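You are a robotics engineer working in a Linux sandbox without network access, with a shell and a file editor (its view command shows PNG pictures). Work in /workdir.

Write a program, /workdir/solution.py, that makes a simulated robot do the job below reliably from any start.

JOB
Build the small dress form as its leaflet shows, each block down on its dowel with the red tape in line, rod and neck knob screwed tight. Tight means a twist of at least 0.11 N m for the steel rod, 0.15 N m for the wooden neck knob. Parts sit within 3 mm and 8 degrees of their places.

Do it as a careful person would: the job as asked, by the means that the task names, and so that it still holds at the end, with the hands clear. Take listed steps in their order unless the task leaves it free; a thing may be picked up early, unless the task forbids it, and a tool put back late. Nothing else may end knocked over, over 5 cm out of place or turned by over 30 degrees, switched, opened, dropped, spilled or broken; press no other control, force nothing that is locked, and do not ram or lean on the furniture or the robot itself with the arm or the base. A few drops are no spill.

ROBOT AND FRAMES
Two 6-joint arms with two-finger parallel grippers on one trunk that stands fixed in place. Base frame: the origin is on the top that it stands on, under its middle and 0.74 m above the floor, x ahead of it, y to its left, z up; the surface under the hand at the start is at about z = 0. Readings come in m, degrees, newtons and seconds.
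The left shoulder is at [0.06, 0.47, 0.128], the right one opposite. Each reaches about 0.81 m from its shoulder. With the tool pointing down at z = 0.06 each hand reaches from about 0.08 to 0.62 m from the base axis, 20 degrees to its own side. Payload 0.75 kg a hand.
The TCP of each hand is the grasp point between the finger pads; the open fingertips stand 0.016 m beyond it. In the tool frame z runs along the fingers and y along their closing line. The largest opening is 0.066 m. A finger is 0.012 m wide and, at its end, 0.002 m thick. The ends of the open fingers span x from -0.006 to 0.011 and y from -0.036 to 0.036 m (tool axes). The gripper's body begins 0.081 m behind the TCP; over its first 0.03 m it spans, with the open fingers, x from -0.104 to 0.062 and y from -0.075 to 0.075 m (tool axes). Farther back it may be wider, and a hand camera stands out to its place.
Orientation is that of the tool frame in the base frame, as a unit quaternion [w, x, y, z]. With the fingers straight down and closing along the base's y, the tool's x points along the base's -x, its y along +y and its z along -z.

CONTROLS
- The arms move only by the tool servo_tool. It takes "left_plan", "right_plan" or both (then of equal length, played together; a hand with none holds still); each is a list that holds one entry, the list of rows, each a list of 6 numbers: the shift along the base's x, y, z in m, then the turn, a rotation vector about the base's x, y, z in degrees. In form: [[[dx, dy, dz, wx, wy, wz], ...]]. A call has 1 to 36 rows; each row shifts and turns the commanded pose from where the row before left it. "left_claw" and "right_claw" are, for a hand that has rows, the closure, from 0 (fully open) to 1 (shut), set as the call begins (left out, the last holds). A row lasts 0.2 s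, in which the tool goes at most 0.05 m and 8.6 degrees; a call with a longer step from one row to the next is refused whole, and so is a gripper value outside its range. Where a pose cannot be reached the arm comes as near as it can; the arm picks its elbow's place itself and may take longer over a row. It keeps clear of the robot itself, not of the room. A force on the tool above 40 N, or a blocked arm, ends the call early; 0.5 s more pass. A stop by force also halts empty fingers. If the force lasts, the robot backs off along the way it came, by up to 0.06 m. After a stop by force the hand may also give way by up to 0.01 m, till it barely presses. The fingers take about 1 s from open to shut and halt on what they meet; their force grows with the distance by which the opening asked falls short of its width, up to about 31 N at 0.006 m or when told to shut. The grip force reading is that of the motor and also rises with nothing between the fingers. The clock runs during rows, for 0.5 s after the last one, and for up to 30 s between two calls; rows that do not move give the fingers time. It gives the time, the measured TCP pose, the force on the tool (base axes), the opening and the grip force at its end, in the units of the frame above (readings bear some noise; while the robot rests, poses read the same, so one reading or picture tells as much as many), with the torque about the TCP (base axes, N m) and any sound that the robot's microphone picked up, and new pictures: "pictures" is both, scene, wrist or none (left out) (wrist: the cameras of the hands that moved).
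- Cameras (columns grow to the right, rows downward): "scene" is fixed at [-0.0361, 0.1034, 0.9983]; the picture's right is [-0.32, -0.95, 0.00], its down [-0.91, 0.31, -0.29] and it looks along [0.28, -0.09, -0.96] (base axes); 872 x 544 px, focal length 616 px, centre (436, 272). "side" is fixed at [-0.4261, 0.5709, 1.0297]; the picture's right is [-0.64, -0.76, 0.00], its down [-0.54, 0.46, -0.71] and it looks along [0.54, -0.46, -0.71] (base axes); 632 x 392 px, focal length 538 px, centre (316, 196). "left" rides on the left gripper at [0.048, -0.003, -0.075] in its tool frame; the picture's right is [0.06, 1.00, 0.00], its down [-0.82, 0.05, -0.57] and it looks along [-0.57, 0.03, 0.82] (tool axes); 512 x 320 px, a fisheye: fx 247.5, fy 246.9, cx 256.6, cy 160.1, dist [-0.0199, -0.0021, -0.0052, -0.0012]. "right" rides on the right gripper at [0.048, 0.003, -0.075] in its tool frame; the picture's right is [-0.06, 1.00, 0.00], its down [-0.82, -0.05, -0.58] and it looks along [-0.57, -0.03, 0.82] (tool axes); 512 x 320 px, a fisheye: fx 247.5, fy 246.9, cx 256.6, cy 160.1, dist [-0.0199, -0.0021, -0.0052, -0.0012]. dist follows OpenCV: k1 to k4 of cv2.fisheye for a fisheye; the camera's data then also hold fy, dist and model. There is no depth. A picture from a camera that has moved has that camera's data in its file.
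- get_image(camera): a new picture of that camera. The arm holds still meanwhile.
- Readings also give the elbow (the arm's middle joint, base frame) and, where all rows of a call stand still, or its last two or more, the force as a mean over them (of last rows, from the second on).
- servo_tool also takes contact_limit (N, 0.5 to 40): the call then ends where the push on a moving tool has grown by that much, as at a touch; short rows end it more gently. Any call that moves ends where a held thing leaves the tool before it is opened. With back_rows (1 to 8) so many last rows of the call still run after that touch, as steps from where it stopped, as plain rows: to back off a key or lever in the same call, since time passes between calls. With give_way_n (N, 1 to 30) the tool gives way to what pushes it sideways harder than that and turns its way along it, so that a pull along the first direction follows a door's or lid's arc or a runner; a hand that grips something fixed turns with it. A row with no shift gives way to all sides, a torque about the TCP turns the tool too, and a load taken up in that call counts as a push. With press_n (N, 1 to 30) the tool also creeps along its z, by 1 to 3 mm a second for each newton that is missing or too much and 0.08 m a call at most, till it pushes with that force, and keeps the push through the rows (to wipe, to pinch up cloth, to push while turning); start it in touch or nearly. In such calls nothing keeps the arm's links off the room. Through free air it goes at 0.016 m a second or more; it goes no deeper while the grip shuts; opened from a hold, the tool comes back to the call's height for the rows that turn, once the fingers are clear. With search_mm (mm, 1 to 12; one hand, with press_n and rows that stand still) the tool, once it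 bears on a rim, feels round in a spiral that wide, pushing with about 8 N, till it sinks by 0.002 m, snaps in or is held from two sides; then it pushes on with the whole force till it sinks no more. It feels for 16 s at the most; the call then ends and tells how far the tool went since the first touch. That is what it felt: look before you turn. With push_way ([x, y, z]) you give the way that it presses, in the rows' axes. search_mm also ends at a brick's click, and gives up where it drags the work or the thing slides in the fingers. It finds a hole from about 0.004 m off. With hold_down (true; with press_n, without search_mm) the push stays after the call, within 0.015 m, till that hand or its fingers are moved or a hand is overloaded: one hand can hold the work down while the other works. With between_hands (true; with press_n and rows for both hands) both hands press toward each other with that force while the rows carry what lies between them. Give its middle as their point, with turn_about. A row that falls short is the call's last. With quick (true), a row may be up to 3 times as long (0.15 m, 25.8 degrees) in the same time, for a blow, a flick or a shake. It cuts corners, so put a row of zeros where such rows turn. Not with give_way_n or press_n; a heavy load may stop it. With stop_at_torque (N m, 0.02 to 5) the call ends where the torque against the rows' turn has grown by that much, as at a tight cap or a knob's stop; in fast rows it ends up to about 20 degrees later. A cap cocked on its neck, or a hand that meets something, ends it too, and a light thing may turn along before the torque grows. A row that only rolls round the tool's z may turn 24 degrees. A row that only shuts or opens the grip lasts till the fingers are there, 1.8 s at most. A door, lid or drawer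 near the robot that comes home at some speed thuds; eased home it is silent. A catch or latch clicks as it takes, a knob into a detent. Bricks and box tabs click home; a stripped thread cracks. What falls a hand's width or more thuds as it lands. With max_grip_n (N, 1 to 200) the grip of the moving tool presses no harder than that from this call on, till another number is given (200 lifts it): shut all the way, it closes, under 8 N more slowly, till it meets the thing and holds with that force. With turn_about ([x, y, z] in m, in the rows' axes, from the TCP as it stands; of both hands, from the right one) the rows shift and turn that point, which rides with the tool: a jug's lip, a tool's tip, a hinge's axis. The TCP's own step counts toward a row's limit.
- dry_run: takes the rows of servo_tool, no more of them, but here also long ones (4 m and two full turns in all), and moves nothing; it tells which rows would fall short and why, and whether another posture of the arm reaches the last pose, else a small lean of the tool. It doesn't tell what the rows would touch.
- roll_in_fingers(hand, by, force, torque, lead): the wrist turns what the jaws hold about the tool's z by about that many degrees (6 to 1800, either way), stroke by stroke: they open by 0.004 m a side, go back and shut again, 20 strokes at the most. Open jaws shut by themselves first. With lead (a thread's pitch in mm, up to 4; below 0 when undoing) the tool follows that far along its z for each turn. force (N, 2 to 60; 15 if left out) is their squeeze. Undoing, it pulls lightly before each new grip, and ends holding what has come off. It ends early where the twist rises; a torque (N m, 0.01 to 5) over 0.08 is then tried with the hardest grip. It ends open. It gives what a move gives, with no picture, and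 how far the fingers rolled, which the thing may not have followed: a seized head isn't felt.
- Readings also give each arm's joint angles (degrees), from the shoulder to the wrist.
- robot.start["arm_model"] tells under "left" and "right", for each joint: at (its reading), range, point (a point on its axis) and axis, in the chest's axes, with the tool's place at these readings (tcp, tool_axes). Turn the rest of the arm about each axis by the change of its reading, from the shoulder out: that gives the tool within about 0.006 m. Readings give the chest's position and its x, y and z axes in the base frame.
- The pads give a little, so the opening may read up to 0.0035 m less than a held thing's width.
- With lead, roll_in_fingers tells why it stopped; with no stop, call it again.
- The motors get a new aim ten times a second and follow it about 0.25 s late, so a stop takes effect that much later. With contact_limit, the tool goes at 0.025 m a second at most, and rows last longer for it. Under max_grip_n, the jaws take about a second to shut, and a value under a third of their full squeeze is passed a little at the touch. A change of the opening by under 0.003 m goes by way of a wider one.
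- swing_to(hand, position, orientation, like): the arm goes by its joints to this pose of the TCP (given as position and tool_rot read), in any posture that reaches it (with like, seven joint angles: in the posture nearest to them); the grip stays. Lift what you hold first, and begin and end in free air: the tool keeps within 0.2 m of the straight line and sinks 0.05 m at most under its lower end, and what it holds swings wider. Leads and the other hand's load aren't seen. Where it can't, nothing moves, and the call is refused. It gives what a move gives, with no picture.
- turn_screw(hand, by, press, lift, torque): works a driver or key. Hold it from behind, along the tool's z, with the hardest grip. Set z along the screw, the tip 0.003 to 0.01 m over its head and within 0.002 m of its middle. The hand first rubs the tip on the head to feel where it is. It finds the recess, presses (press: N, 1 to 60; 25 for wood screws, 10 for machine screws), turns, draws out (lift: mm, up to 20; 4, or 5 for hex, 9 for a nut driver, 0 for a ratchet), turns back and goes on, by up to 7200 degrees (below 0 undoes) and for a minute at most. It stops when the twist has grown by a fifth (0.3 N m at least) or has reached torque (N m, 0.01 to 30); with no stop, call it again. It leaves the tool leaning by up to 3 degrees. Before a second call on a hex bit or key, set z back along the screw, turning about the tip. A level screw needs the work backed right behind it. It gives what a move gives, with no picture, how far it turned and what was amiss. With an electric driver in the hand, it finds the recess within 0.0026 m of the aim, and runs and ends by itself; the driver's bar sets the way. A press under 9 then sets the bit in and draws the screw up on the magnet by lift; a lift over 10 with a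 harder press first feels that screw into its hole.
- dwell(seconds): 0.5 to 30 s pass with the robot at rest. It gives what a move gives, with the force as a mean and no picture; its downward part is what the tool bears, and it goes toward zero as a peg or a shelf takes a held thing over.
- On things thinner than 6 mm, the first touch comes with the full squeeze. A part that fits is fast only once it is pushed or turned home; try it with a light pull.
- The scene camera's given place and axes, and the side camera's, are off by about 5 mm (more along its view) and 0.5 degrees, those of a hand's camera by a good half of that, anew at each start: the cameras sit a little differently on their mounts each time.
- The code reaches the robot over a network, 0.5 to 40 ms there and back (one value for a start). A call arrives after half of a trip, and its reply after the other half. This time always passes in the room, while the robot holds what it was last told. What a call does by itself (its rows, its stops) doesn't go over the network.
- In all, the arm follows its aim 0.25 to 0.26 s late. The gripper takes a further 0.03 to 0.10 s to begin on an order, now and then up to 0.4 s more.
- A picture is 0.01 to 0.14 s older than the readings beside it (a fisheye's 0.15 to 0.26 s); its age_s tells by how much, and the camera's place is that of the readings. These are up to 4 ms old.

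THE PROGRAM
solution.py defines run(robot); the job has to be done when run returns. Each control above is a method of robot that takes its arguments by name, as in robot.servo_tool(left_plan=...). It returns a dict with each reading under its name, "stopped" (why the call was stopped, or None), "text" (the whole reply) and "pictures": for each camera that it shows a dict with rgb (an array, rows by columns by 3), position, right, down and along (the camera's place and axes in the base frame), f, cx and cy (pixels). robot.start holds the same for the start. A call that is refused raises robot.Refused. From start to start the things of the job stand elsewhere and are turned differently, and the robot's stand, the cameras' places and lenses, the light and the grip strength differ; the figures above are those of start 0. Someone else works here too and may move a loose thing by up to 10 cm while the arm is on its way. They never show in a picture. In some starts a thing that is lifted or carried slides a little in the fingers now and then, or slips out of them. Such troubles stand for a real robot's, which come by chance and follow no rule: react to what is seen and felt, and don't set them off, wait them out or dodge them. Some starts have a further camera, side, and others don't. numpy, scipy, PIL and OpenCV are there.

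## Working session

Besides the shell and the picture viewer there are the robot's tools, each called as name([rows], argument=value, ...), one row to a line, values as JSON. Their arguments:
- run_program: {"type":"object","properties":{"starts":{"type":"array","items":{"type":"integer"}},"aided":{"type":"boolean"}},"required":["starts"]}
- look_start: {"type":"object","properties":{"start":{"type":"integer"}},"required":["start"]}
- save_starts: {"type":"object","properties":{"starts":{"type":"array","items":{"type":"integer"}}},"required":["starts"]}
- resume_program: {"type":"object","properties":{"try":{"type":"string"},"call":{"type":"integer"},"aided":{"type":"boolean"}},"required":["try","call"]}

Start 0 reads:
t: 0.0
left_position: [0.3017, 0.185, 0.2937]
left_tool_rot: [-0.007, 0.001, 1.0, 0.008]
left_contact_force: [-0.6, 0.3, -0.1]
left_moment: [-0.01, -0.04, 0.0]
left_grip_width: 0.066
left_grip_force: 0.0
left_joint angles: [49.7, 5.2, 0.0, 70.9, 0.0, 105.2, 49.5]
left_elbow: [0.1159, 0.4027, 0.4214]
right_position: [0.3442, -0.0805, 0.2369]
right_tool_rot: [-0.007, -0.003, 1.0, -0.01]
right_contact_force: [0.3, 0.1, -0.5]
right_moment: [0.03, -0.04, -0.03]
right_grip_width: 0.0658
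right_grip_force: 0.1
right_joint angles: [53.9, 28.7, 0.0, 47.0, 0.0, 105.7, 53.5]
right_elbow: [0.1729, -0.3093, 0.3631]
chest position: [0.0001, -0.0001, 0.128]
chest axes: [[1.0, 0.0, 0.0], [0.0, 1.0, 0.0], [0.0, 0.0, 1.0]]
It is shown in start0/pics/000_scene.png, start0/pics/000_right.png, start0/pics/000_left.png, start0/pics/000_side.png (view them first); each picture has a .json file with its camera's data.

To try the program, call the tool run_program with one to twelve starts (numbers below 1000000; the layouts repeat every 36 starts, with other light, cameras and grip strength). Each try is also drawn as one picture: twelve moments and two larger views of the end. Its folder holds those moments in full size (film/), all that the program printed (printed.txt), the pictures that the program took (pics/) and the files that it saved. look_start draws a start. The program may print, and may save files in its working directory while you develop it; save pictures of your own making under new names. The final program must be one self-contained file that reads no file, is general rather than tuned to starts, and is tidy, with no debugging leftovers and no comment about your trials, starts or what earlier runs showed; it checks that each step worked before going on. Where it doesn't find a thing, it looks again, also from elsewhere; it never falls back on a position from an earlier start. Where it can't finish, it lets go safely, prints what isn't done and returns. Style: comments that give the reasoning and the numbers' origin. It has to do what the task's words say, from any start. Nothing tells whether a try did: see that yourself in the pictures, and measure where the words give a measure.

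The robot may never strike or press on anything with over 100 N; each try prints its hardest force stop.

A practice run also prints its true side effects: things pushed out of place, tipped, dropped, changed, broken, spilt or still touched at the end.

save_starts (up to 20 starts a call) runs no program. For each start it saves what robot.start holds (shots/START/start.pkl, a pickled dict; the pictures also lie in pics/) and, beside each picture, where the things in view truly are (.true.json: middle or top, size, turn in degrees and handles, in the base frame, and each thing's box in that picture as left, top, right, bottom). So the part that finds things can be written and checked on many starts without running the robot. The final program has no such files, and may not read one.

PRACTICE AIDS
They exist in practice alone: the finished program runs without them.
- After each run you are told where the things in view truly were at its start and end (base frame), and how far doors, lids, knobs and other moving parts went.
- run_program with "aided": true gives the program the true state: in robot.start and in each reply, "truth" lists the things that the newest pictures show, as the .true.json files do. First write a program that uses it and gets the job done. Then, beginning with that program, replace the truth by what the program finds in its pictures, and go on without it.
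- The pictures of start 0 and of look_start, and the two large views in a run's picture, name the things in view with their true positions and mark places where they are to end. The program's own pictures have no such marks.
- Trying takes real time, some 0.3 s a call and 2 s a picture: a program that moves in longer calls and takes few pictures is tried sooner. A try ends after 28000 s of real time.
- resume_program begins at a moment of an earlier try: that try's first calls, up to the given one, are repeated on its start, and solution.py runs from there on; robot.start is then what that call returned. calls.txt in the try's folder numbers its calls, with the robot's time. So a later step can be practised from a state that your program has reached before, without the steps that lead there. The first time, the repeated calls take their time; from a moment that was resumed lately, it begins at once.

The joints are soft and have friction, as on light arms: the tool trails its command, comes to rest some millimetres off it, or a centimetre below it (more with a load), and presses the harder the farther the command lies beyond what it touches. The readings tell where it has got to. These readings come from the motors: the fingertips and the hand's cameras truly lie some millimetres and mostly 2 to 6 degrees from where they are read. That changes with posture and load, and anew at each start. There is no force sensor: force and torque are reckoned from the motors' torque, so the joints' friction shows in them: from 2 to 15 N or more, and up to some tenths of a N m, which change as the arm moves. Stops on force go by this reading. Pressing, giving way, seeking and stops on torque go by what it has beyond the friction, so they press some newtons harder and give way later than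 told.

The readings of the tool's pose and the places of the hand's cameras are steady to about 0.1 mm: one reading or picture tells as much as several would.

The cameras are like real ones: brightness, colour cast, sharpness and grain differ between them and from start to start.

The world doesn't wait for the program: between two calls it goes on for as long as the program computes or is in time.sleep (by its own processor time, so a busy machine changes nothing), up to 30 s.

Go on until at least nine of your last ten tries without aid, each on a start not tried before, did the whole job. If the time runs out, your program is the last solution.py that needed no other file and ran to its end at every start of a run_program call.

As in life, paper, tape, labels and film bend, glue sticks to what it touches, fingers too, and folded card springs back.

```bash
cd /workdir; ls -laR . | head -60; cat start0/pics/*.json; nproc; free -g; python3 -V; pip list 2>/dev/null
```

```text
.:
total 16
drwxr-xr-x  4 agent agent 4096 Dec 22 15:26 .
drwxr-xr-x 22 root  root  4096 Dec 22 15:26 ..
drwxr-xr-x  2 agent agent 4096 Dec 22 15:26 pics
drwxr-xr-x  3 agent agent 4096 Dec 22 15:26 start0

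./pics:
total 8
drwxr-xr-x 2 agent agent 4096 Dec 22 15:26 .
drwxr-xr-x 4 agent agent 4096 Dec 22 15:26 ..

./start0:
total 12
drwxr-xr-x 3 agent agent 4096 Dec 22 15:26 .
drwxr-xr-x 4 agent agent 4096 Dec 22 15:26 ..
drwxr-xr-x 2 agent agent 4096 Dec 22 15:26 pics

./start0/pics:
total 1484
drwxr-xr-x 2 agent agent   4096 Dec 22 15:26 .
drwxr-xr-x 3 agent agent   4096 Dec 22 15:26 ..
-rw-r--r-- 1 agent agent    277 Jan  1  1970 000_left.json
-rw-r--r-- 1 agent agent 222609 Jan  1  1970 000_left.png
-rw-r--r-- 1 agent agent    277 Jan  1  1970 000_right.json
-rw-r--r-- 1 agent agent 236717 Jan  1  1970 000_right.png
-rw-r--r-- 1 agent agent    197 Jan  1  1970 000_scene.json
-rw-r--r-- 1 agent agent 615981 Jan  1  1970 000_scene.png
-rw-r--r-- 1 agent agent    200 Jan  1  1970 000_side.json
-rw-r--r-- 1 agent agent 410525 Jan  1  1970 000_side.png
{"position": [0.2552, 0.1814, 0.3698], "right": [-0.0572, 0.9982, 0.0172], "down": [0.8247, 0.0375, 0.5643], "along": [0.5626, 0.0465, -0.8254], "f": 247.5, "cx": 256.6, "cy": 160.1, "fy": 246.9, "dist": [-0.0199, -0.0021, -0.0052, -0.0012], "model": "fisheye", "age_s": 0.223}{"position": [0.297, -0.0768, 0.3129], "right": [0.0536, 0.9984, -0.0205], "down": [0.8245, -0.0327, 0.565], "along": [0.5634, -0.047, -0.8249], "f": 247.5, "cx": 256.6, "cy": 160.1, "fy": 246.9, "dist": [-0.0199, -0.0021, -0.0052, -0.0012], "model": "fisheye", "age_s": 0.225}{"position": [-0.0361, 0.1034, 0.9983], "right": [-0.3201, -0.9474, 0.0], "down": [-0.9056, 0.306, -0.2936], "along": [0.2781, -0.094, -0.9559], "f": 616.1, "cx": 436.0, "cy": 272.0, "age_s": 0.04}{"position": [-0.4261, 0.5709, 1.0297], "right": [-0.6449, -0.7642, 0.0], "down": [-0.5401, 0.4558, -0.7075], "along": [0.5407, -0.4563, -0.7068], "f": 538.5, "cx": 316.0, "cy": 196.0, "age_s":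 0.017}2
               total        used        free      shared  buff/cache   available
Mem:               3           0           3           0           0           3
Swap:              0           0           0
Python 3.13.15
```

View /workdir/start0/pics/000_scene.png

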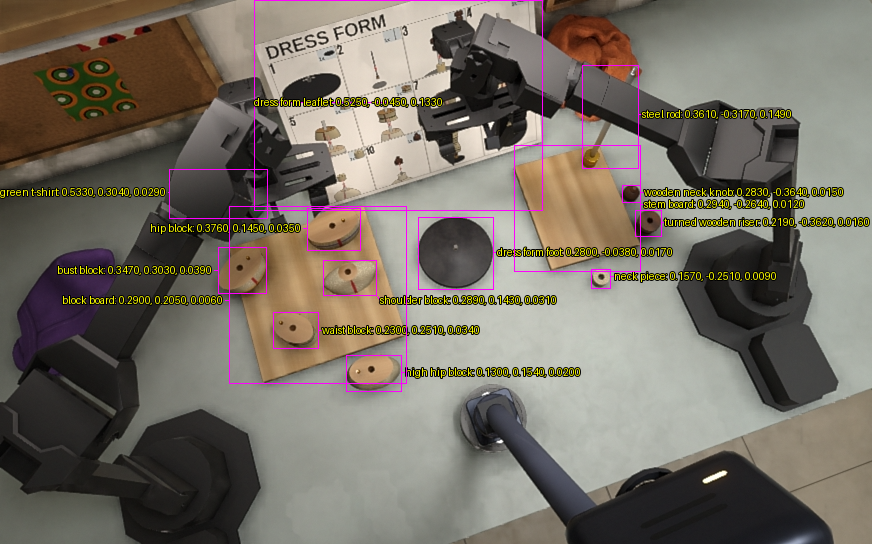

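View /workdir/start0/pics/000_side.png

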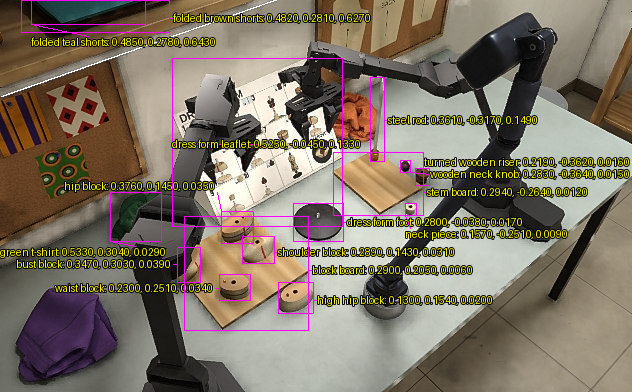

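View /workdir/start0/pics/000_left.png

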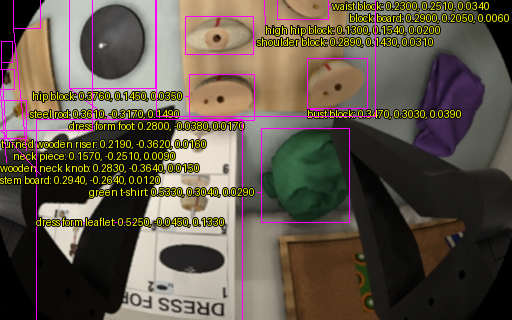

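View /workdir/start0/pics/000_right.png

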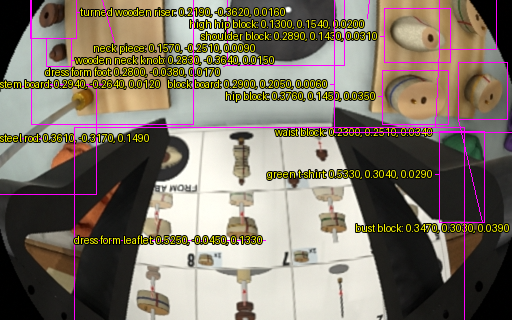

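save_starts(starts=[0,1,2,3,4,5,6,7,8,9,10,11,12,13,14,15,16,17])

```text
shots/0: start.pkl, pics/000_scene.true.json, pics/000_right.true.json, pics/000_left.true.json, pics/000_side.true.json
shots/1: start.pkl, pics/000_scene.true.json, pics/000_right.true.json, pics/000_left.true.json, pics/000_side.true.json
shots/2: start.pkl, pics/000_scene.true.json, pics/000_right.true.json, pics/000_left.true.json, pics/000_side.true.json
shots/3: start.pkl, pics/000_scene.true.json, pics/000_right.true.json, pics/000_left.true.json, pics/000_side.true.json
shots/4: start.pkl, pics/000_scene.true.json, pics/000_right.true.json, pics/000_left.true.json, pics/000_side.true.json
shots/5: start.pkl, pics/000_scene.true.json, pics/000_right.true.json, pics/000_left.true.json, pics/000_side.true.json
shots/6: start.pkl, pics/000_scene.true.json, pics/000_right.true.json, pics/000_left.true.json, pics/000_side.true.json
shots/7: start.pkl, pics/000_scene.true.json, pics/000_right.true.json, pics/000_left.true.json, pics/000_side.true.json
shots/8: start.pkl, pics/000_scene.true.json, pics/000_right.true.json, pics/000_left.true.json, pics/000_side.true.json
shots/9: start.pkl, pics/000_scene.true.json, pics/000_right.true.json, pics/000_left.true.json, pics/000_side.true.json
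shots/10: start.pkl, pics/000_scene.true.json, pics/000_right.true.json, pics/000_left.true.json, pics/000_side.true.json
shots/11: start.pkl, pics/000_scene.true.json, pics/000_right.true.json, pics/000_left.true.json, pics/000_side.true.json
shots/12: start.pkl, pics/000_scene.true.json, pics/000_right.true.json, pics/000_left.true.json, pics/000_side.true.json
shots/13: start.pkl, pics/000_scene.true.json, pics/000_right.true.json, pics/000_left.true.json, pics/000_side.true.json
shots/14: start.pkl, pics/000_scene.true.json, pics/000_right.true.json, pics/000_left.true.json, pics/000_side.true.json
shots/15: start.pkl, pics/000_scene.true.json, pics/000_right.true.json, pics/000_left.true.json, pics/000_side.true.json
shots/16: start.pkl, pics/000_scene.true.json, pics/000_right.true.json, pics/000_left.true.json, pics/000_side.true.json
shots/17: start.pkl, pics/000_scene.true.json, pics/000_right.true.json, pics/000_left.true.json, pics/000_side.true.json
```

```bash
cd /workdir; ls -R shots/0; cat shots/0/pics/000_scene.true.json; echo; python3 -c "
import pickle
s=pickle.load(open('shots/0/start.pkl','rb'))
for k,v in s.items():
    if k=='pictures':
        for c,p in v.items(): print(c,{a:(b.shape if a=='rgb' else b) for a,b in p.items()})
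    else: print(k,':',v)
"; python3 -c "
import numpy, scipy, cv2, PIL; print(numpy.__version__, scipy.__version__, cv2.__version__, PIL.__version__)"; python3 -c "import matplotlib"; python3 -c "import torch"; python3 -c "import sklearn"; python3 -c "import numba"; which gcc g++ cc
```

```text
shots/0:
pics
start.pkl

shots/0/pics:
000_left.json
000_left.png
000_left.true.json
000_right.json
000_right.png
000_right.true.json
000_scene.json
000_scene.png
000_scene.true.json
000_side.json
000_side.png
000_side.true.json
{"time_s": 0.0, "things": [{"name": "dress form foot", "centre": [0.28, -0.038, 0.017], "size": [0.128, 0.128, 0.034], "yaw": 119.0, "tilt": 0, "foot_top_z": [0.0, 0.034], "box": [418, 217, 493, 289]}, {"name": "turned wooden riser", "centre": [0.219, -0.362, 0.016], "size": [0.038, 0.038, 0.032], "yaw": 57.0, "tilt": 0, "foot_top_z": [0.0, 0.032], "box": [635, 210, 661, 236]}, {"name": "hip block", "centre": [0.376, 0.145, 0.035], "size": [0.092, 0.056, 0.046], "yaw": -84.0, "tilt": 0, "foot_top_z": [0.012, 0.058], "box": [307, 208, 360, 250]}, {"name": "high hip block", "centre": [0.13, 0.154, 0.02], "size": [0.089, 0.054, 0.04], "yaw": 83.0, "tilt": 0, "foot_top_z": [0.0, 0.04], "box": [346, 355, 401, 391]}, {"name": "waist block", "centre": [0.23, 0.251, 0.034], "size": [0.069, 0.046, 0.043], "yaw": 48.0, "tilt": 0, "foot_top_z": [0.012, 0.055], "box": [273, 312, 318, 348]}, {"name": "bust block", "centre": [0.347, 0.303, 0.039], "size": [0.083, 0.055, 0.053], "yaw": -58.0, "tilt": 0, "foot_top_z": [0.012, 0.065], "box": [218, 247, 266, 293]}, {"name": "shoulder block", "centre": [0.289, 0.143, 0.031], "size": [0.092, 0.051, 0.038], "yaw": -87.0, "tilt": 0, "foot_top_z": [0.012, 0.05], "box": [323, 260, 376, 295]}, {"name": "neck piece", "centre": [0.157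, -0.251, 0.009], "size": [0.027, 0.027, 0.018], "yaw": 31.0, "tilt": 0, "foot_top_z": [0.0, 0.018], "box": [591, 269, 610, 288]}, {"name": "steel rod", "centre": [0.361, -0.317, 0.149], "size": [0.026, 0.026, 0.274], "yaw": 87.0, "tilt": 0, "foot_top_z": [0.012, 0.286], "box": [582, 65, 638, 168]}, {"name": "wooden neck knob", "centre": [0.283, -0.364, 0.015], "size": [0.028, 0.028, 0.029], "yaw": -55.0, "tilt": 0, "foot_top_z": [0.0, 0.029], "box": [622, 185, 640, 202]}, {"name": "dress form leaflet", "centre": [0.525, -0.045, 0.133], "size": [0.42, 0.193, 0.265], "yaw": -90.0, "tilt": 0, "foot_top_z": [0.0, 0.265], "box": [254, 0, 542, 210]}, {"name": "block board", "centre": [0.29, 0.205, 0.006], "size": [0.24, 0.24, 0.012], "yaw": -90.0, "tilt": 0, "foot_top_z": [0.0, 0.012], "box": [229, 206, 406, 383]}, {"name": "stem board", "centre": [0.294, -0.264, 0.012], "size": [0.16, 0.2, 0.024], "yaw": -93.0, "tilt": 0, "foot_top_z": [0.0, 0.024], "box": [514, 145, 640, 271]}, {"name": "green t-shirt", "centre": [0.533, 0.304, 0.029], "corners": [[0.435, 0.311, 0.036], [0.538, 0.206, 0.006], [0.639, 0.277, 0.002], [0.568, 0.4, 0.002]], "top_z": 0.091, "own_corners": [[0.553, 0.352, 0.002], [0.547, 0.286, 0.001], [0.553, 0.218, 0.001], [0.495, 0.369, 0.001]], "lies_open": 0.2, "neck": [0.518, 0.249, 0.022], "box": [169, 169, 267, 218]}, {"name": "folded brown shorts", "centre": [0.482, 0.281, 0.627], "size": [0.223, 0.2, 0.015], "yaw": -91.0, "tilt": 0, "foot_top_z": [0.617, 0.636]}, {"name": "folded teal shorts", "centre": [0.485, 0.278, 0.643], "size": [0.223, 0.2, 0.015], "yaw": -89.0, "tilt": 0, "foot_top_z": [0.635, 0.65]}]}
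stopped : None
text : t: 0.0
left_position: [0.3017, 0.185, 0.2937]
left_tool_rot: [-0.007, 0.001, 1.0, 0.008]
left_contact_force: [-0.6, 0.3, -0.1]
left_moment: [-0.01, -0.04, 0.0]
left_grip_width: 0.066
left_grip_force: 0.0
left_joint angles: [49.7, 5.2, 0.0, 70.9, 0.0, 105.2, 49.5]
left_elbow: [0.1159, 0.4027, 0.4214]
right_position: [0.3442, -0.0805, 0.2369]
right_tool_rot: [-0.007, -0.003, 1.0, -0.01]
right_contact_force: [0.3, 0.1, -0.5]
right_moment: [0.03, -0.04, -0.03]
right_grip_width: 0.0658
right_grip_force: 0.1
right_joint angles: [53.9, 28.7, 0.0, 47.0, 0.0, 105.7, 53.5]
right_elbow: [0.1729, -0.3093, 0.3631]
chest position: [0.0001, -0.0001, 0.128]
chest axes: [[1.0, 0.0, 0.0], [0.0, 1.0, 0.0], [0.0, 0.0, 1.0]]
t : 0.0
left_position : [0.3017, 0.185, 0.2937]
left_tool_rot : [-0.007, 0.001, 1.0, 0.008]
left_contact_force : [-0.6, 0.3, -0.1]
left_moment : [-0.01, -0.04, 0.0]
left_grip_width : 0.066
left_grip_force : 0.0
left_joint angles : [49.7, 5.2, 0.0, 70.9, 0.0, 105.2, 49.5]
left_elbow : [0.1159, 0.4027, 0.4214]
right_position : [0.3442, -0.0805, 0.2369]
right_tool_rot : [-0.007, -0.003, 1.0, -0.01]
right_contact_force : [0.3, 0.1, -0.5]
right_moment : [0.03, -0.04, -0.03]
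right_grip_width : 0.0658
right_grip_force : 0.1
right_joint angles : [53.9, 28.7, 0.0, 47.0, 0.0, 105.7, 53.5]
right_elbow : [0.1729, -0.3093, 0.3631]
chest position : [0.0001, -0.0001, 0.128]
chest axes : [[1.0, 0.0, 0.0], [0.0, 1.0, 0.0], [0.0, 0.0, 1.0]]
scene {'position': array([-0.0361,  0.1034,  0.9983]), 'right': array([-0.3201, -0.9474,  0.    ]), 'down': array([-0.9056,  0.306 , -0.2936]), 'along': array([ 0.2781, -0.094 , -0.9559]), 'f': 616.1, 'cx': 436.0, 'cy': 272.0, 'age_s': 0.04, 'rgb': (544, 872, 3)}
right {'position': array([ 0.297 , -0.0768,  0.3129]), 'right': array([ 0.0536,  0.9984, -0.0205]), 'down': array([ 0.8245, -0.0327,  0.565 ]), 'along': array([ 0.5634, -0.047 , -0.8249]), 'f': 247.5, 'cx': 256.6, 'cy': 160.1, 'fy': 246.9, 'dist': array([-0.0199, -0.0021, -0.0052, -0.0012]), 'model': 'fisheye', 'age_s': 0.225, 'rgb': (320, 512, 3)}
left {'position': array([0.2552, 0.1814, 0.3698]), 'right': array([-0.0572,  0.9982,  0.0172]), 'down': array([0.8247, 0.0375, 0.5643]), 'along': array([ 0.5626,  0.0465, -0.8254]), 'f': 247.5, 'cx': 256.6, 'cy': 160.1, 'fy': 246.9, 'dist': array([-0.0199, -0.0021, -0.0052, -0.0012]), 'model': 'fisheye', 'age_s': 0.223, 'rgb': (320, 512, 3)}
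side {'position': array([-0.4261,  0.5709,  1.0297]), 'right': array([-0.6449, -0.7642,  0.    ]), 'down': array([-0.5401,  0.4558, -0.7075]), 'along': array([ 0.5407, -0.4563, -0.7068]), 'f': 538.5, 'cx': 316.0, 'cy': 196.0, 'age_s': 0.017, 'rgb': (392, 632, 3)}
arm_model : {'left': {'at': [49.68, 5.24, 0.0, 70.86, 0.05, 105.16, 49.5], 'range': [[-175.0, 175.0], [-104.0, 70.0], [0.0, 0.0], [2.0, 178.0], [-175.0, 175.0], [-105.0, 126.0], [-175.0, 175.0]], 'point': [[0.06, 0.47, -0.048], [0.06, 0.47, 0.0], [0.06, 0.47, 0.0], [0.1161, 0.4039, 0.2933], [0.2417, 0.2559, 0.3414], [0.3045, 0.1819, 0.3654], [0.303, 0.1836, 0.2607]], 'axis': [[0.0, 0.0, -1.0], [0.7624, 0.6471, 0.0], [0.0, 0.0, 0.0], [0.7624, 0.6471, 0.0], [-0.6281, 0.7401, -0.2402], [0.7626, 0.6469, -0.0008], [0.0148, -0.0162, 0.9998]], 'slides': [False, False, False, False, False, False, False], 'tcp': [0.3017, 0.1851, 0.1657], 'tool_axes': [[-0.9999, 0.0025, 0.014], [0.0027, 0.9999, 0.0161], [-0.014, 0.0162, -0.9998]]}, 'right': {'at': [53.92, 28.73, 0.0, 46.97, -0.04, 105.71, 53.51], 'range': [[-175.0, 175.0], [-104.0, 70.0], [0.0, 0.0], [2.0, 178.0], [-175.0, 175.0], [-105.0, 126.0], [-175.0, 175.0]], 'point': [[0.06, -0.47, -0.048], [0.06, -0.47, 0.0], [0.06, -0.47, 0.0], [0.1757, -0.3112, 0.2345], [0.2898, -0.1546, 0.2839], [0.3468, -0.0763, 0.3086], [0.3454, -0.0784, 0.2039]], 'axis': [[0.0, 0.0, 1.0], [-0.8082, 0.5888, 0.0], [0.0, 0.0, 0.0], [-0.8082, 0.5888, 0.0], [0.5706, 0.7832, 0.2471], [-0.8081, 0.589, -0.0007], [-0.0138, -0.0202, -0.9997]], 'slides': [False, False, False, False, False, False, False], 'tcp': [0.3442, -0.0803, 0.1089], 'tool_axes': [[-0.9999, -0.0062, 0.0131], [-0.0064, 0.9998, -0.0201], [-0.013, -0.0202, -0.9997]]}}
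2.3.5 1.16.1 4.12.0 12.3.0Traceback (most recent call last):
  File "<string>", line 1, in <module>
    import matplotlib
ModuleNotFoundError: No module named 'matplotlib'
Traceback (most recent call last):
  File "<string>", line 1, in <module>
    import torch
ModuleNotFoundError: No module named 'torch'
Traceback (most recent call last):
  File "<string>", line 1, in <module>
    import sklearn
ModuleNotFoundError: No module named 'sklearn'
Traceback (most recent call last):
  File "<string>", line 1, in <module>
    import numba
ModuleNotFoundError: No module named 'numba'
which: no gcc in (/usr/local/sbin:/usr/local/bin:/usr/sbin:/usr/bin:/sbin:/bin)
which: no g++ in (/usr/local/sbin:/usr/local/bin:/usr/sbin:/usr/bin:/sbin:/bin)
which: no cc in (/usr/local/sbin:/usr/local/bin:/usr/sbin:/usr/bin:/sbin:/bin)
```

save_starts(starts=[18,19,20,21,22,23,24,25,26,27,28,29,30,31,32,33,34,35])

```text
shots/18: start.pkl, pics/000_scene.true.json, pics/000_right.true.json, pics/000_left.true.json, pics/000_side.true.json
shots/19: start.pkl, pics/000_scene.true.json, pics/000_right.true.json, pics/000_left.true.json, pics/000_side.true.json
shots/20: start.pkl, pics/000_scene.true.json, pics/000_right.true.json, pics/000_left.true.json, pics/000_side.true.json
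shots/21: start.pkl, pics/000_scene.true.json, pics/000_right.true.json, pics/000_left.true.json, pics/000_side.true.json
shots/22: start.pkl, pics/000_scene.true.json, pics/000_right.true.json, pics/000_left.true.json, pics/000_side.true.json
shots/23: start.pkl, pics/000_scene.true.json, pics/000_right.true.json, pics/000_left.true.json, pics/000_side.true.json
shots/24: start.pkl, pics/000_scene.true.json, pics/000_right.true.json, pics/000_left.true.json, pics/000_side.true.json
shots/25: start.pkl, pics/000_scene.true.json, pics/000_right.true.json, pics/000_left.true.json, pics/000_side.true.json
shots/26: start.pkl, pics/000_scene.true.json, pics/000_right.true.json, pics/000_left.true.json, pics/000_side.true.json
shots/27: start.pkl, pics/000_scene.true.json, pics/000_right.true.json, pics/000_left.true.json, pics/000_side.true.json
shots/28: start.pkl, pics/000_scene.true.json, pics/000_right.true.json, pics/000_left.true.json, pics/000_side.true.json
shots/29: start.pkl, pics/000_scene.true.json, pics/000_right.true.json, pics/000_left.true.json, pics/000_side.true.json
shots/30: start.pkl, pics/000_scene.true.json, pics/000_right.true.json, pics/000_left.true.json, pics/000_side.true.json
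shots/31: start.pkl, pics/000_scene.true.json, pics/000_right.true.json, pics/000_left.true.json, pics/000_side.true.json
shots/32: start.pkl, pics/000_scene.true.json, pics/000_right.true.json, pics/000_left.true.json, pics/000_side.true.json
shots/33: start.pkl, pics/000_scene.true.json, pics/000_right.true.json, pics/000_left.true.json, pics/000_side.true.json
shots/34: start.pkl, pics/000_scene.true.json, pics/000_right.true.json, pics/000_left.true.json, pics/000_side.true.json
shots/35: start.pkl, pics/000_scene.true.json, pics/000_right.true.json, pics/000_left.true.json, pics/000_side.true.json
```

```bash
cd /workdir; mkdir -p tools v; cat > tools/mont.py <<'E'
import cv2, numpy as np, sys
def montage(ims, cols, scale=1.0, labels=None):
    ims=[cv2.resize(i,None,fx=scale,fy=scale,interpolation=cv2.INTER_AREA if scale<1 else cv2.INTER_CUBIC) if scale!=1 else i.copy() for i in ims]
    h=max(i.shape[0] for i in ims); w=max(i.shape[1] for i in ims)
    rows=(len(ims)+cols-1)//cols
    M=np.zeros((rows*h,cols*w,3),np.uint8)
    for k,i in enumerate(ims):
        if i.ndim==2: i=cv2.cvtColor(i,cv2.COLOR_GRAY2BGR)
        i=np.ascontiguousarray(i)
        if labels: cv2.putText(i,str(labels[k]),(3,14),0,0.45,(0,255,255),1)
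        M[k//cols*h:k//cols*h+i.shape[0],k%cols*w:k%cols*w+i.shape[1]]=i
    return M
if __name__=='__main__':
    out,cols,scale=sys.argv[1],int(sys.argv[2]),float(sys.argv[3])
    fs=sys.argv[4:]
    cv2.imwrite(out,montage([cv2.imread(f) for f in fs],cols,scale,[f[-28:] for f in fs]))
E
python3 tools/mont.py v/a.png 2 1 shots/{1,2,3,4,5,6}/pics/000_scene.png
python3 - <<'E'
import json
for s in range(18):
    t=json.load(open(f'/workdir/shots/{s}/pics/000_scene.true.json'))
    print('start',s)
    if s<5:
      for th in t['things']:
        print('  ',th['name'],th.get('centre'),th.get('size'),th.get('yaw'),th.get('tilt'),th.get('foot_top_z'))
E
```

```text
start 0
   dress form foot [0.28, -0.038, 0.017] [0.128, 0.128, 0.034] 119.0 0 [0.0, 0.034]
   turned wooden riser [0.219, -0.362, 0.016] [0.038, 0.038, 0.032] 57.0 0 [0.0, 0.032]
   hip block [0.376, 0.145, 0.035] [0.092, 0.056, 0.046] -84.0 0 [0.012, 0.058]
   high hip block [0.13, 0.154, 0.02] [0.089, 0.054, 0.04] 83.0 0 [0.0, 0.04]
   waist block [0.23, 0.251, 0.034] [0.069, 0.046, 0.043] 48.0 0 [0.012, 0.055]
   bust block [0.347, 0.303, 0.039] [0.083, 0.055, 0.053] -58.0 0 [0.012, 0.065]
   shoulder block [0.289, 0.143, 0.031] [0.092, 0.051, 0.038] -87.0 0 [0.012, 0.05]
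   neck piece [0.157, -0.251, 0.009] [0.027, 0.027, 0.018] 31.0 0 [0.0, 0.018]
   steel rod [0.361, -0.317, 0.149] [0.026, 0.026, 0.274] 87.0 0 [0.012, 0.286]
   wooden neck knob [0.283, -0.364, 0.015] [0.028, 0.028, 0.029] -55.0 0 [0.0, 0.029]
   dress form leaflet [0.525, -0.045, 0.133] [0.42, 0.193, 0.265] -90.0 0 [0.0, 0.265]
   block board [0.29, 0.205, 0.006] [0.24, 0.24, 0.012] -90.0 0 [0.0, 0.012]
   stem board [0.294, -0.264, 0.012] [0.16, 0.2, 0.024] -93.0 0 [0.0, 0.024]
   green t-shirt [0.533, 0.304, 0.029] None None None None
   folded brown shorts [0.482, 0.281, 0.627] [0.223, 0.2, 0.015] -91.0 0 [0.617, 0.636]
   folded teal shorts [0.485, 0.278, 0.643] [0.223, 0.2, 0.015] -89.0 0 [0.635, 0.65]
start 1
   dress form foot [0.263, 0.015, 0.017] [0.128, 0.128, 0.034] 130.0 0 [0.0, 0.034]
   turned wooden riser [0.354, -0.325, 0.016] [0.038, 0.038, 0.032] 139.0 0 [0.0, 0.032]
   hip block [0.376, 0.195, 0.035] [0.092, 0.056, 0.046] -84.0 0 [0.012, 0.058]
   high hip block [0.25, 0.368, 0.032] [0.089, 0.054, 0.04] 174.0 0 [0.012, 0.052]
   waist block [0.199, 0.249, 0.034] [0.069, 0.046, 0.043] 90.0 0 [0.012, 0.055]
   bust block [0.371, 0.396, 0.034] [0.083, 0.055, 0.053] 92.0 14 [-0.002, 0.07]
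   shoulder block [0.289, 0.193, 0.031] [0.092, 0.051, 0.038] -87.0 0 [0.012, 0.05]
   neck piece [0.383, -0.19, 0.021] [0.027, 0.027, 0.018] -73.0 0 [0.012, 0.03]
   steel rod [0.36, -0.265, 0.149] [0.026, 0.026, 0.274] 90.0 0 [0.012, 0.286]
   wooden neck knob [0.274, -0.294, 0.027] [0.028, 0.028, 0.029] 95.0 0 [0.012, 0.041]
   dress form leaflet [0.528, 0.007, 0.133] [0.42, 0.193, 0.265] -90.0 0 [0.0, 0.265]
   stem board [0.29, -0.215, 0.012] [0.16, 0.2, 0.024] -90.0 0 [0.0, 0.024]
   block board [0.29, 0.255, 0.006] [0.24, 0.24, 0.012] -90.0 0 [0.0, 0.012]
   orange t-shirt [0.543, -0.343, 0.029] None None None None
   green t-shirt [0.532, 0.354, 0.029] None None None None
   thread stand base [0.425, 0.005, 0.638] [0.33, 0.12, 0.035] -90.0 0 [0.62, 0.655]
start 2
   dress form foot [0.139, 0.084, 0.017] [0.128, 0.128, 0.034] -93.0 0 [0.0, 0.034]
   turned wooden riser [0.31, 0.096, 0.016] [0.038, 0.038, 0.032] -30.0 0 [0.0, 0.032]
   hip block [0.326, 0.245, 0.035] [0.092, 0.056, 0.046] -84.0 0 [0.012, 0.058]
   high hip block [0.185, 0.363, 0.032] [0.089, 0.054, 0.04] -140.0 0 [0.012, 0.052]
   waist block [0.071, 0.291, 0.022] [0.069, 0.046, 0.043] 57.0 0 [0.0, 0.043]
   bust block [0.332, 0.4, 0.039] [0.083, 0.055, 0.053] 109.0 0 [0.012, 0.065]
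   shoulder block [0.192, 0.251, 0.031] [0.092, 0.051, 0.038] -169.0 0 [0.012, 0.05]
   neck piece [0.163, -0.137, 0.021] [0.027, 0.027, 0.018] 106.0 0 [0.012, 0.03]
   steel rod [0.31, -0.215, 0.149] [0.026, 0.026, 0.274] 90.0 0 [0.012, 0.286]
   wooden neck knob [0.125, -0.051, 0.015] [0.028, 0.028, 0.029] 156.0 0 [0.0, 0.029]
   orange t-shirt [0.493, -0.294, 0.029] None None None None
   green t-shirt [0.483, 0.404, 0.029] None None None None
   block board [0.24, 0.305, 0.006] [0.24, 0.24, 0.012] -90.0 0 [0.0, 0.012]
   purple shorts [0.315, 0.684, 0.022] None None None None
   stem board [0.24, -0.165, 0.012] [0.16, 0.2, 0.024] -90.0 0 [0.0, 0.024]
   dress form leaflet [0.475, 0.055, 0.133] [0.42, 0.193, 0.265] -90.0 0 [0.0, 0.265]
start 3
   dress form foot [0.254, 0.004, 0.017] [0.128, 0.128, 0.034] 164.0 0 [0.0, 0.034]
   turned wooden riser [0.158, -0.114, 0.016] [0.038, 0.038, 0.032] -77.0 0 [0.0, 0.032]
   hip block [0.302, 0.164, 0.035] [0.092, 0.056, 0.046] 12.0 0 [0.012, 0.058]
   high hip block [0.206, 0.308, 0.032] [0.089, 0.054, 0.04] -178.0 0 [0.012, 0.052]
   waist block [0.095, 0.271, 0.029] [0.069, 0.046, 0.043] -5.0 13 [0.0, 0.058]
   bust block [0.322, 0.319, 0.039] [0.083, 0.055, 0.053] -94.0 0 [0.012, 0.065]
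   shoulder block [0.152, 0.179, 0.031] [0.092, 0.051, 0.038] 176.0 0 [0.012, 0.05]
   neck piece [0.083, -0.278, 0.009] [0.027, 0.027, 0.018] 140.0 0 [0.0, 0.018]
   steel rod [0.31, -0.265, 0.149] [0.026, 0.026, 0.274] 90.0 0 [0.012, 0.286]
   wooden neck knob [0.119, -0.185, 0.015] [0.028, 0.028, 0.029] -133.0 0 [0.0, 0.029]
   green t-shirt [0.483, 0.354, 0.029] None None None None
   dress form leaflet [0.478, 0.016, 0.133] [0.42, 0.193, 0.265] -92.0 0 [0.0, 0.265]
   block board [0.239, 0.256, 0.006] [0.24, 0.24, 0.012] -90.0 0 [0.0, 0.012]
   stem board [0.24, -0.215, 0.012] [0.16, 0.2, 0.024] -90.0 0 [0.0, 0.024]
   thread stand base [0.375, 0.005, 0.638] [0.33, 0.12, 0.035] -90.0 0 [0.62, 0.655]
   purple shorts [0.315, 0.634, 0.022] None None None None
start 4
   dress form foot [0.242, 0.085, 0.017] [0.128, 0.128, 0.034] 92.0 0 [0.0, 0.034]
   turned wooden riser [0.309, -0.265, 0.021] [0.038, 0.038, 0.032] 173.0 25 [-0.004, 0.046]
   hip block [0.376, 0.245, 0.035] [0.092, 0.056, 0.046] -84.0 0 [0.012, 0.058]
   high hip block [0.213, 0.368, 0.032] [0.089, 0.054, 0.04] 108.0 0 [0.012, 0.052]
   waist block [0.122, 0.24, 0.022] [0.069, 0.046, 0.043] 167.0 0 [0.0, 0.043]
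   bust block [0.339, 0.406, 0.039] [0.083, 0.055, 0.053] 178.0 0 [0.012, 0.065]
   shoulder block [0.268, 0.205, 0.031] [0.092, 0.051, 0.038] -173.0 0 [0.012, 0.05]
   neck piece [0.176, -0.08, 0.014] [0.027, 0.027, 0.018] 27.0 29 [-0.003, 0.031]
   steel rod [0.36, -0.215, 0.149] [0.026, 0.026, 0.274] 90.0 0 [0.012, 0.286]
   wooden neck knob [0.176, -0.276, 0.015] [0.028, 0.028, 0.029] -117.0 0 [0.0, 0.029]
   stem board [0.29, -0.165, 0.012] [0.16, 0.2, 0.024] -90.0 0 [0.0, 0.024]
   dress form leaflet [0.525, 0.055, 0.133] [0.42, 0.193, 0.265] -90.0 0 [0.0, 0.265]
   green t-shirt [0.533, 0.404, 0.029] None None None None
   block board [0.29, 0.305, 0.006] [0.24, 0.24, 0.012] -90.0 0 [0.0, 0.012]
   purple shorts [0.365, 0.684, 0.022] None None None None
   folded brown shorts [0.482, 0.381, 0.627] [0.223, 0.2, 0.015] -91.0 0 [0.617, 0.636]
start 5
start 6
start 7
start 8
start 9
start 10
start 11
start 12
start 13
start 14
start 15
start 16
start 17
```

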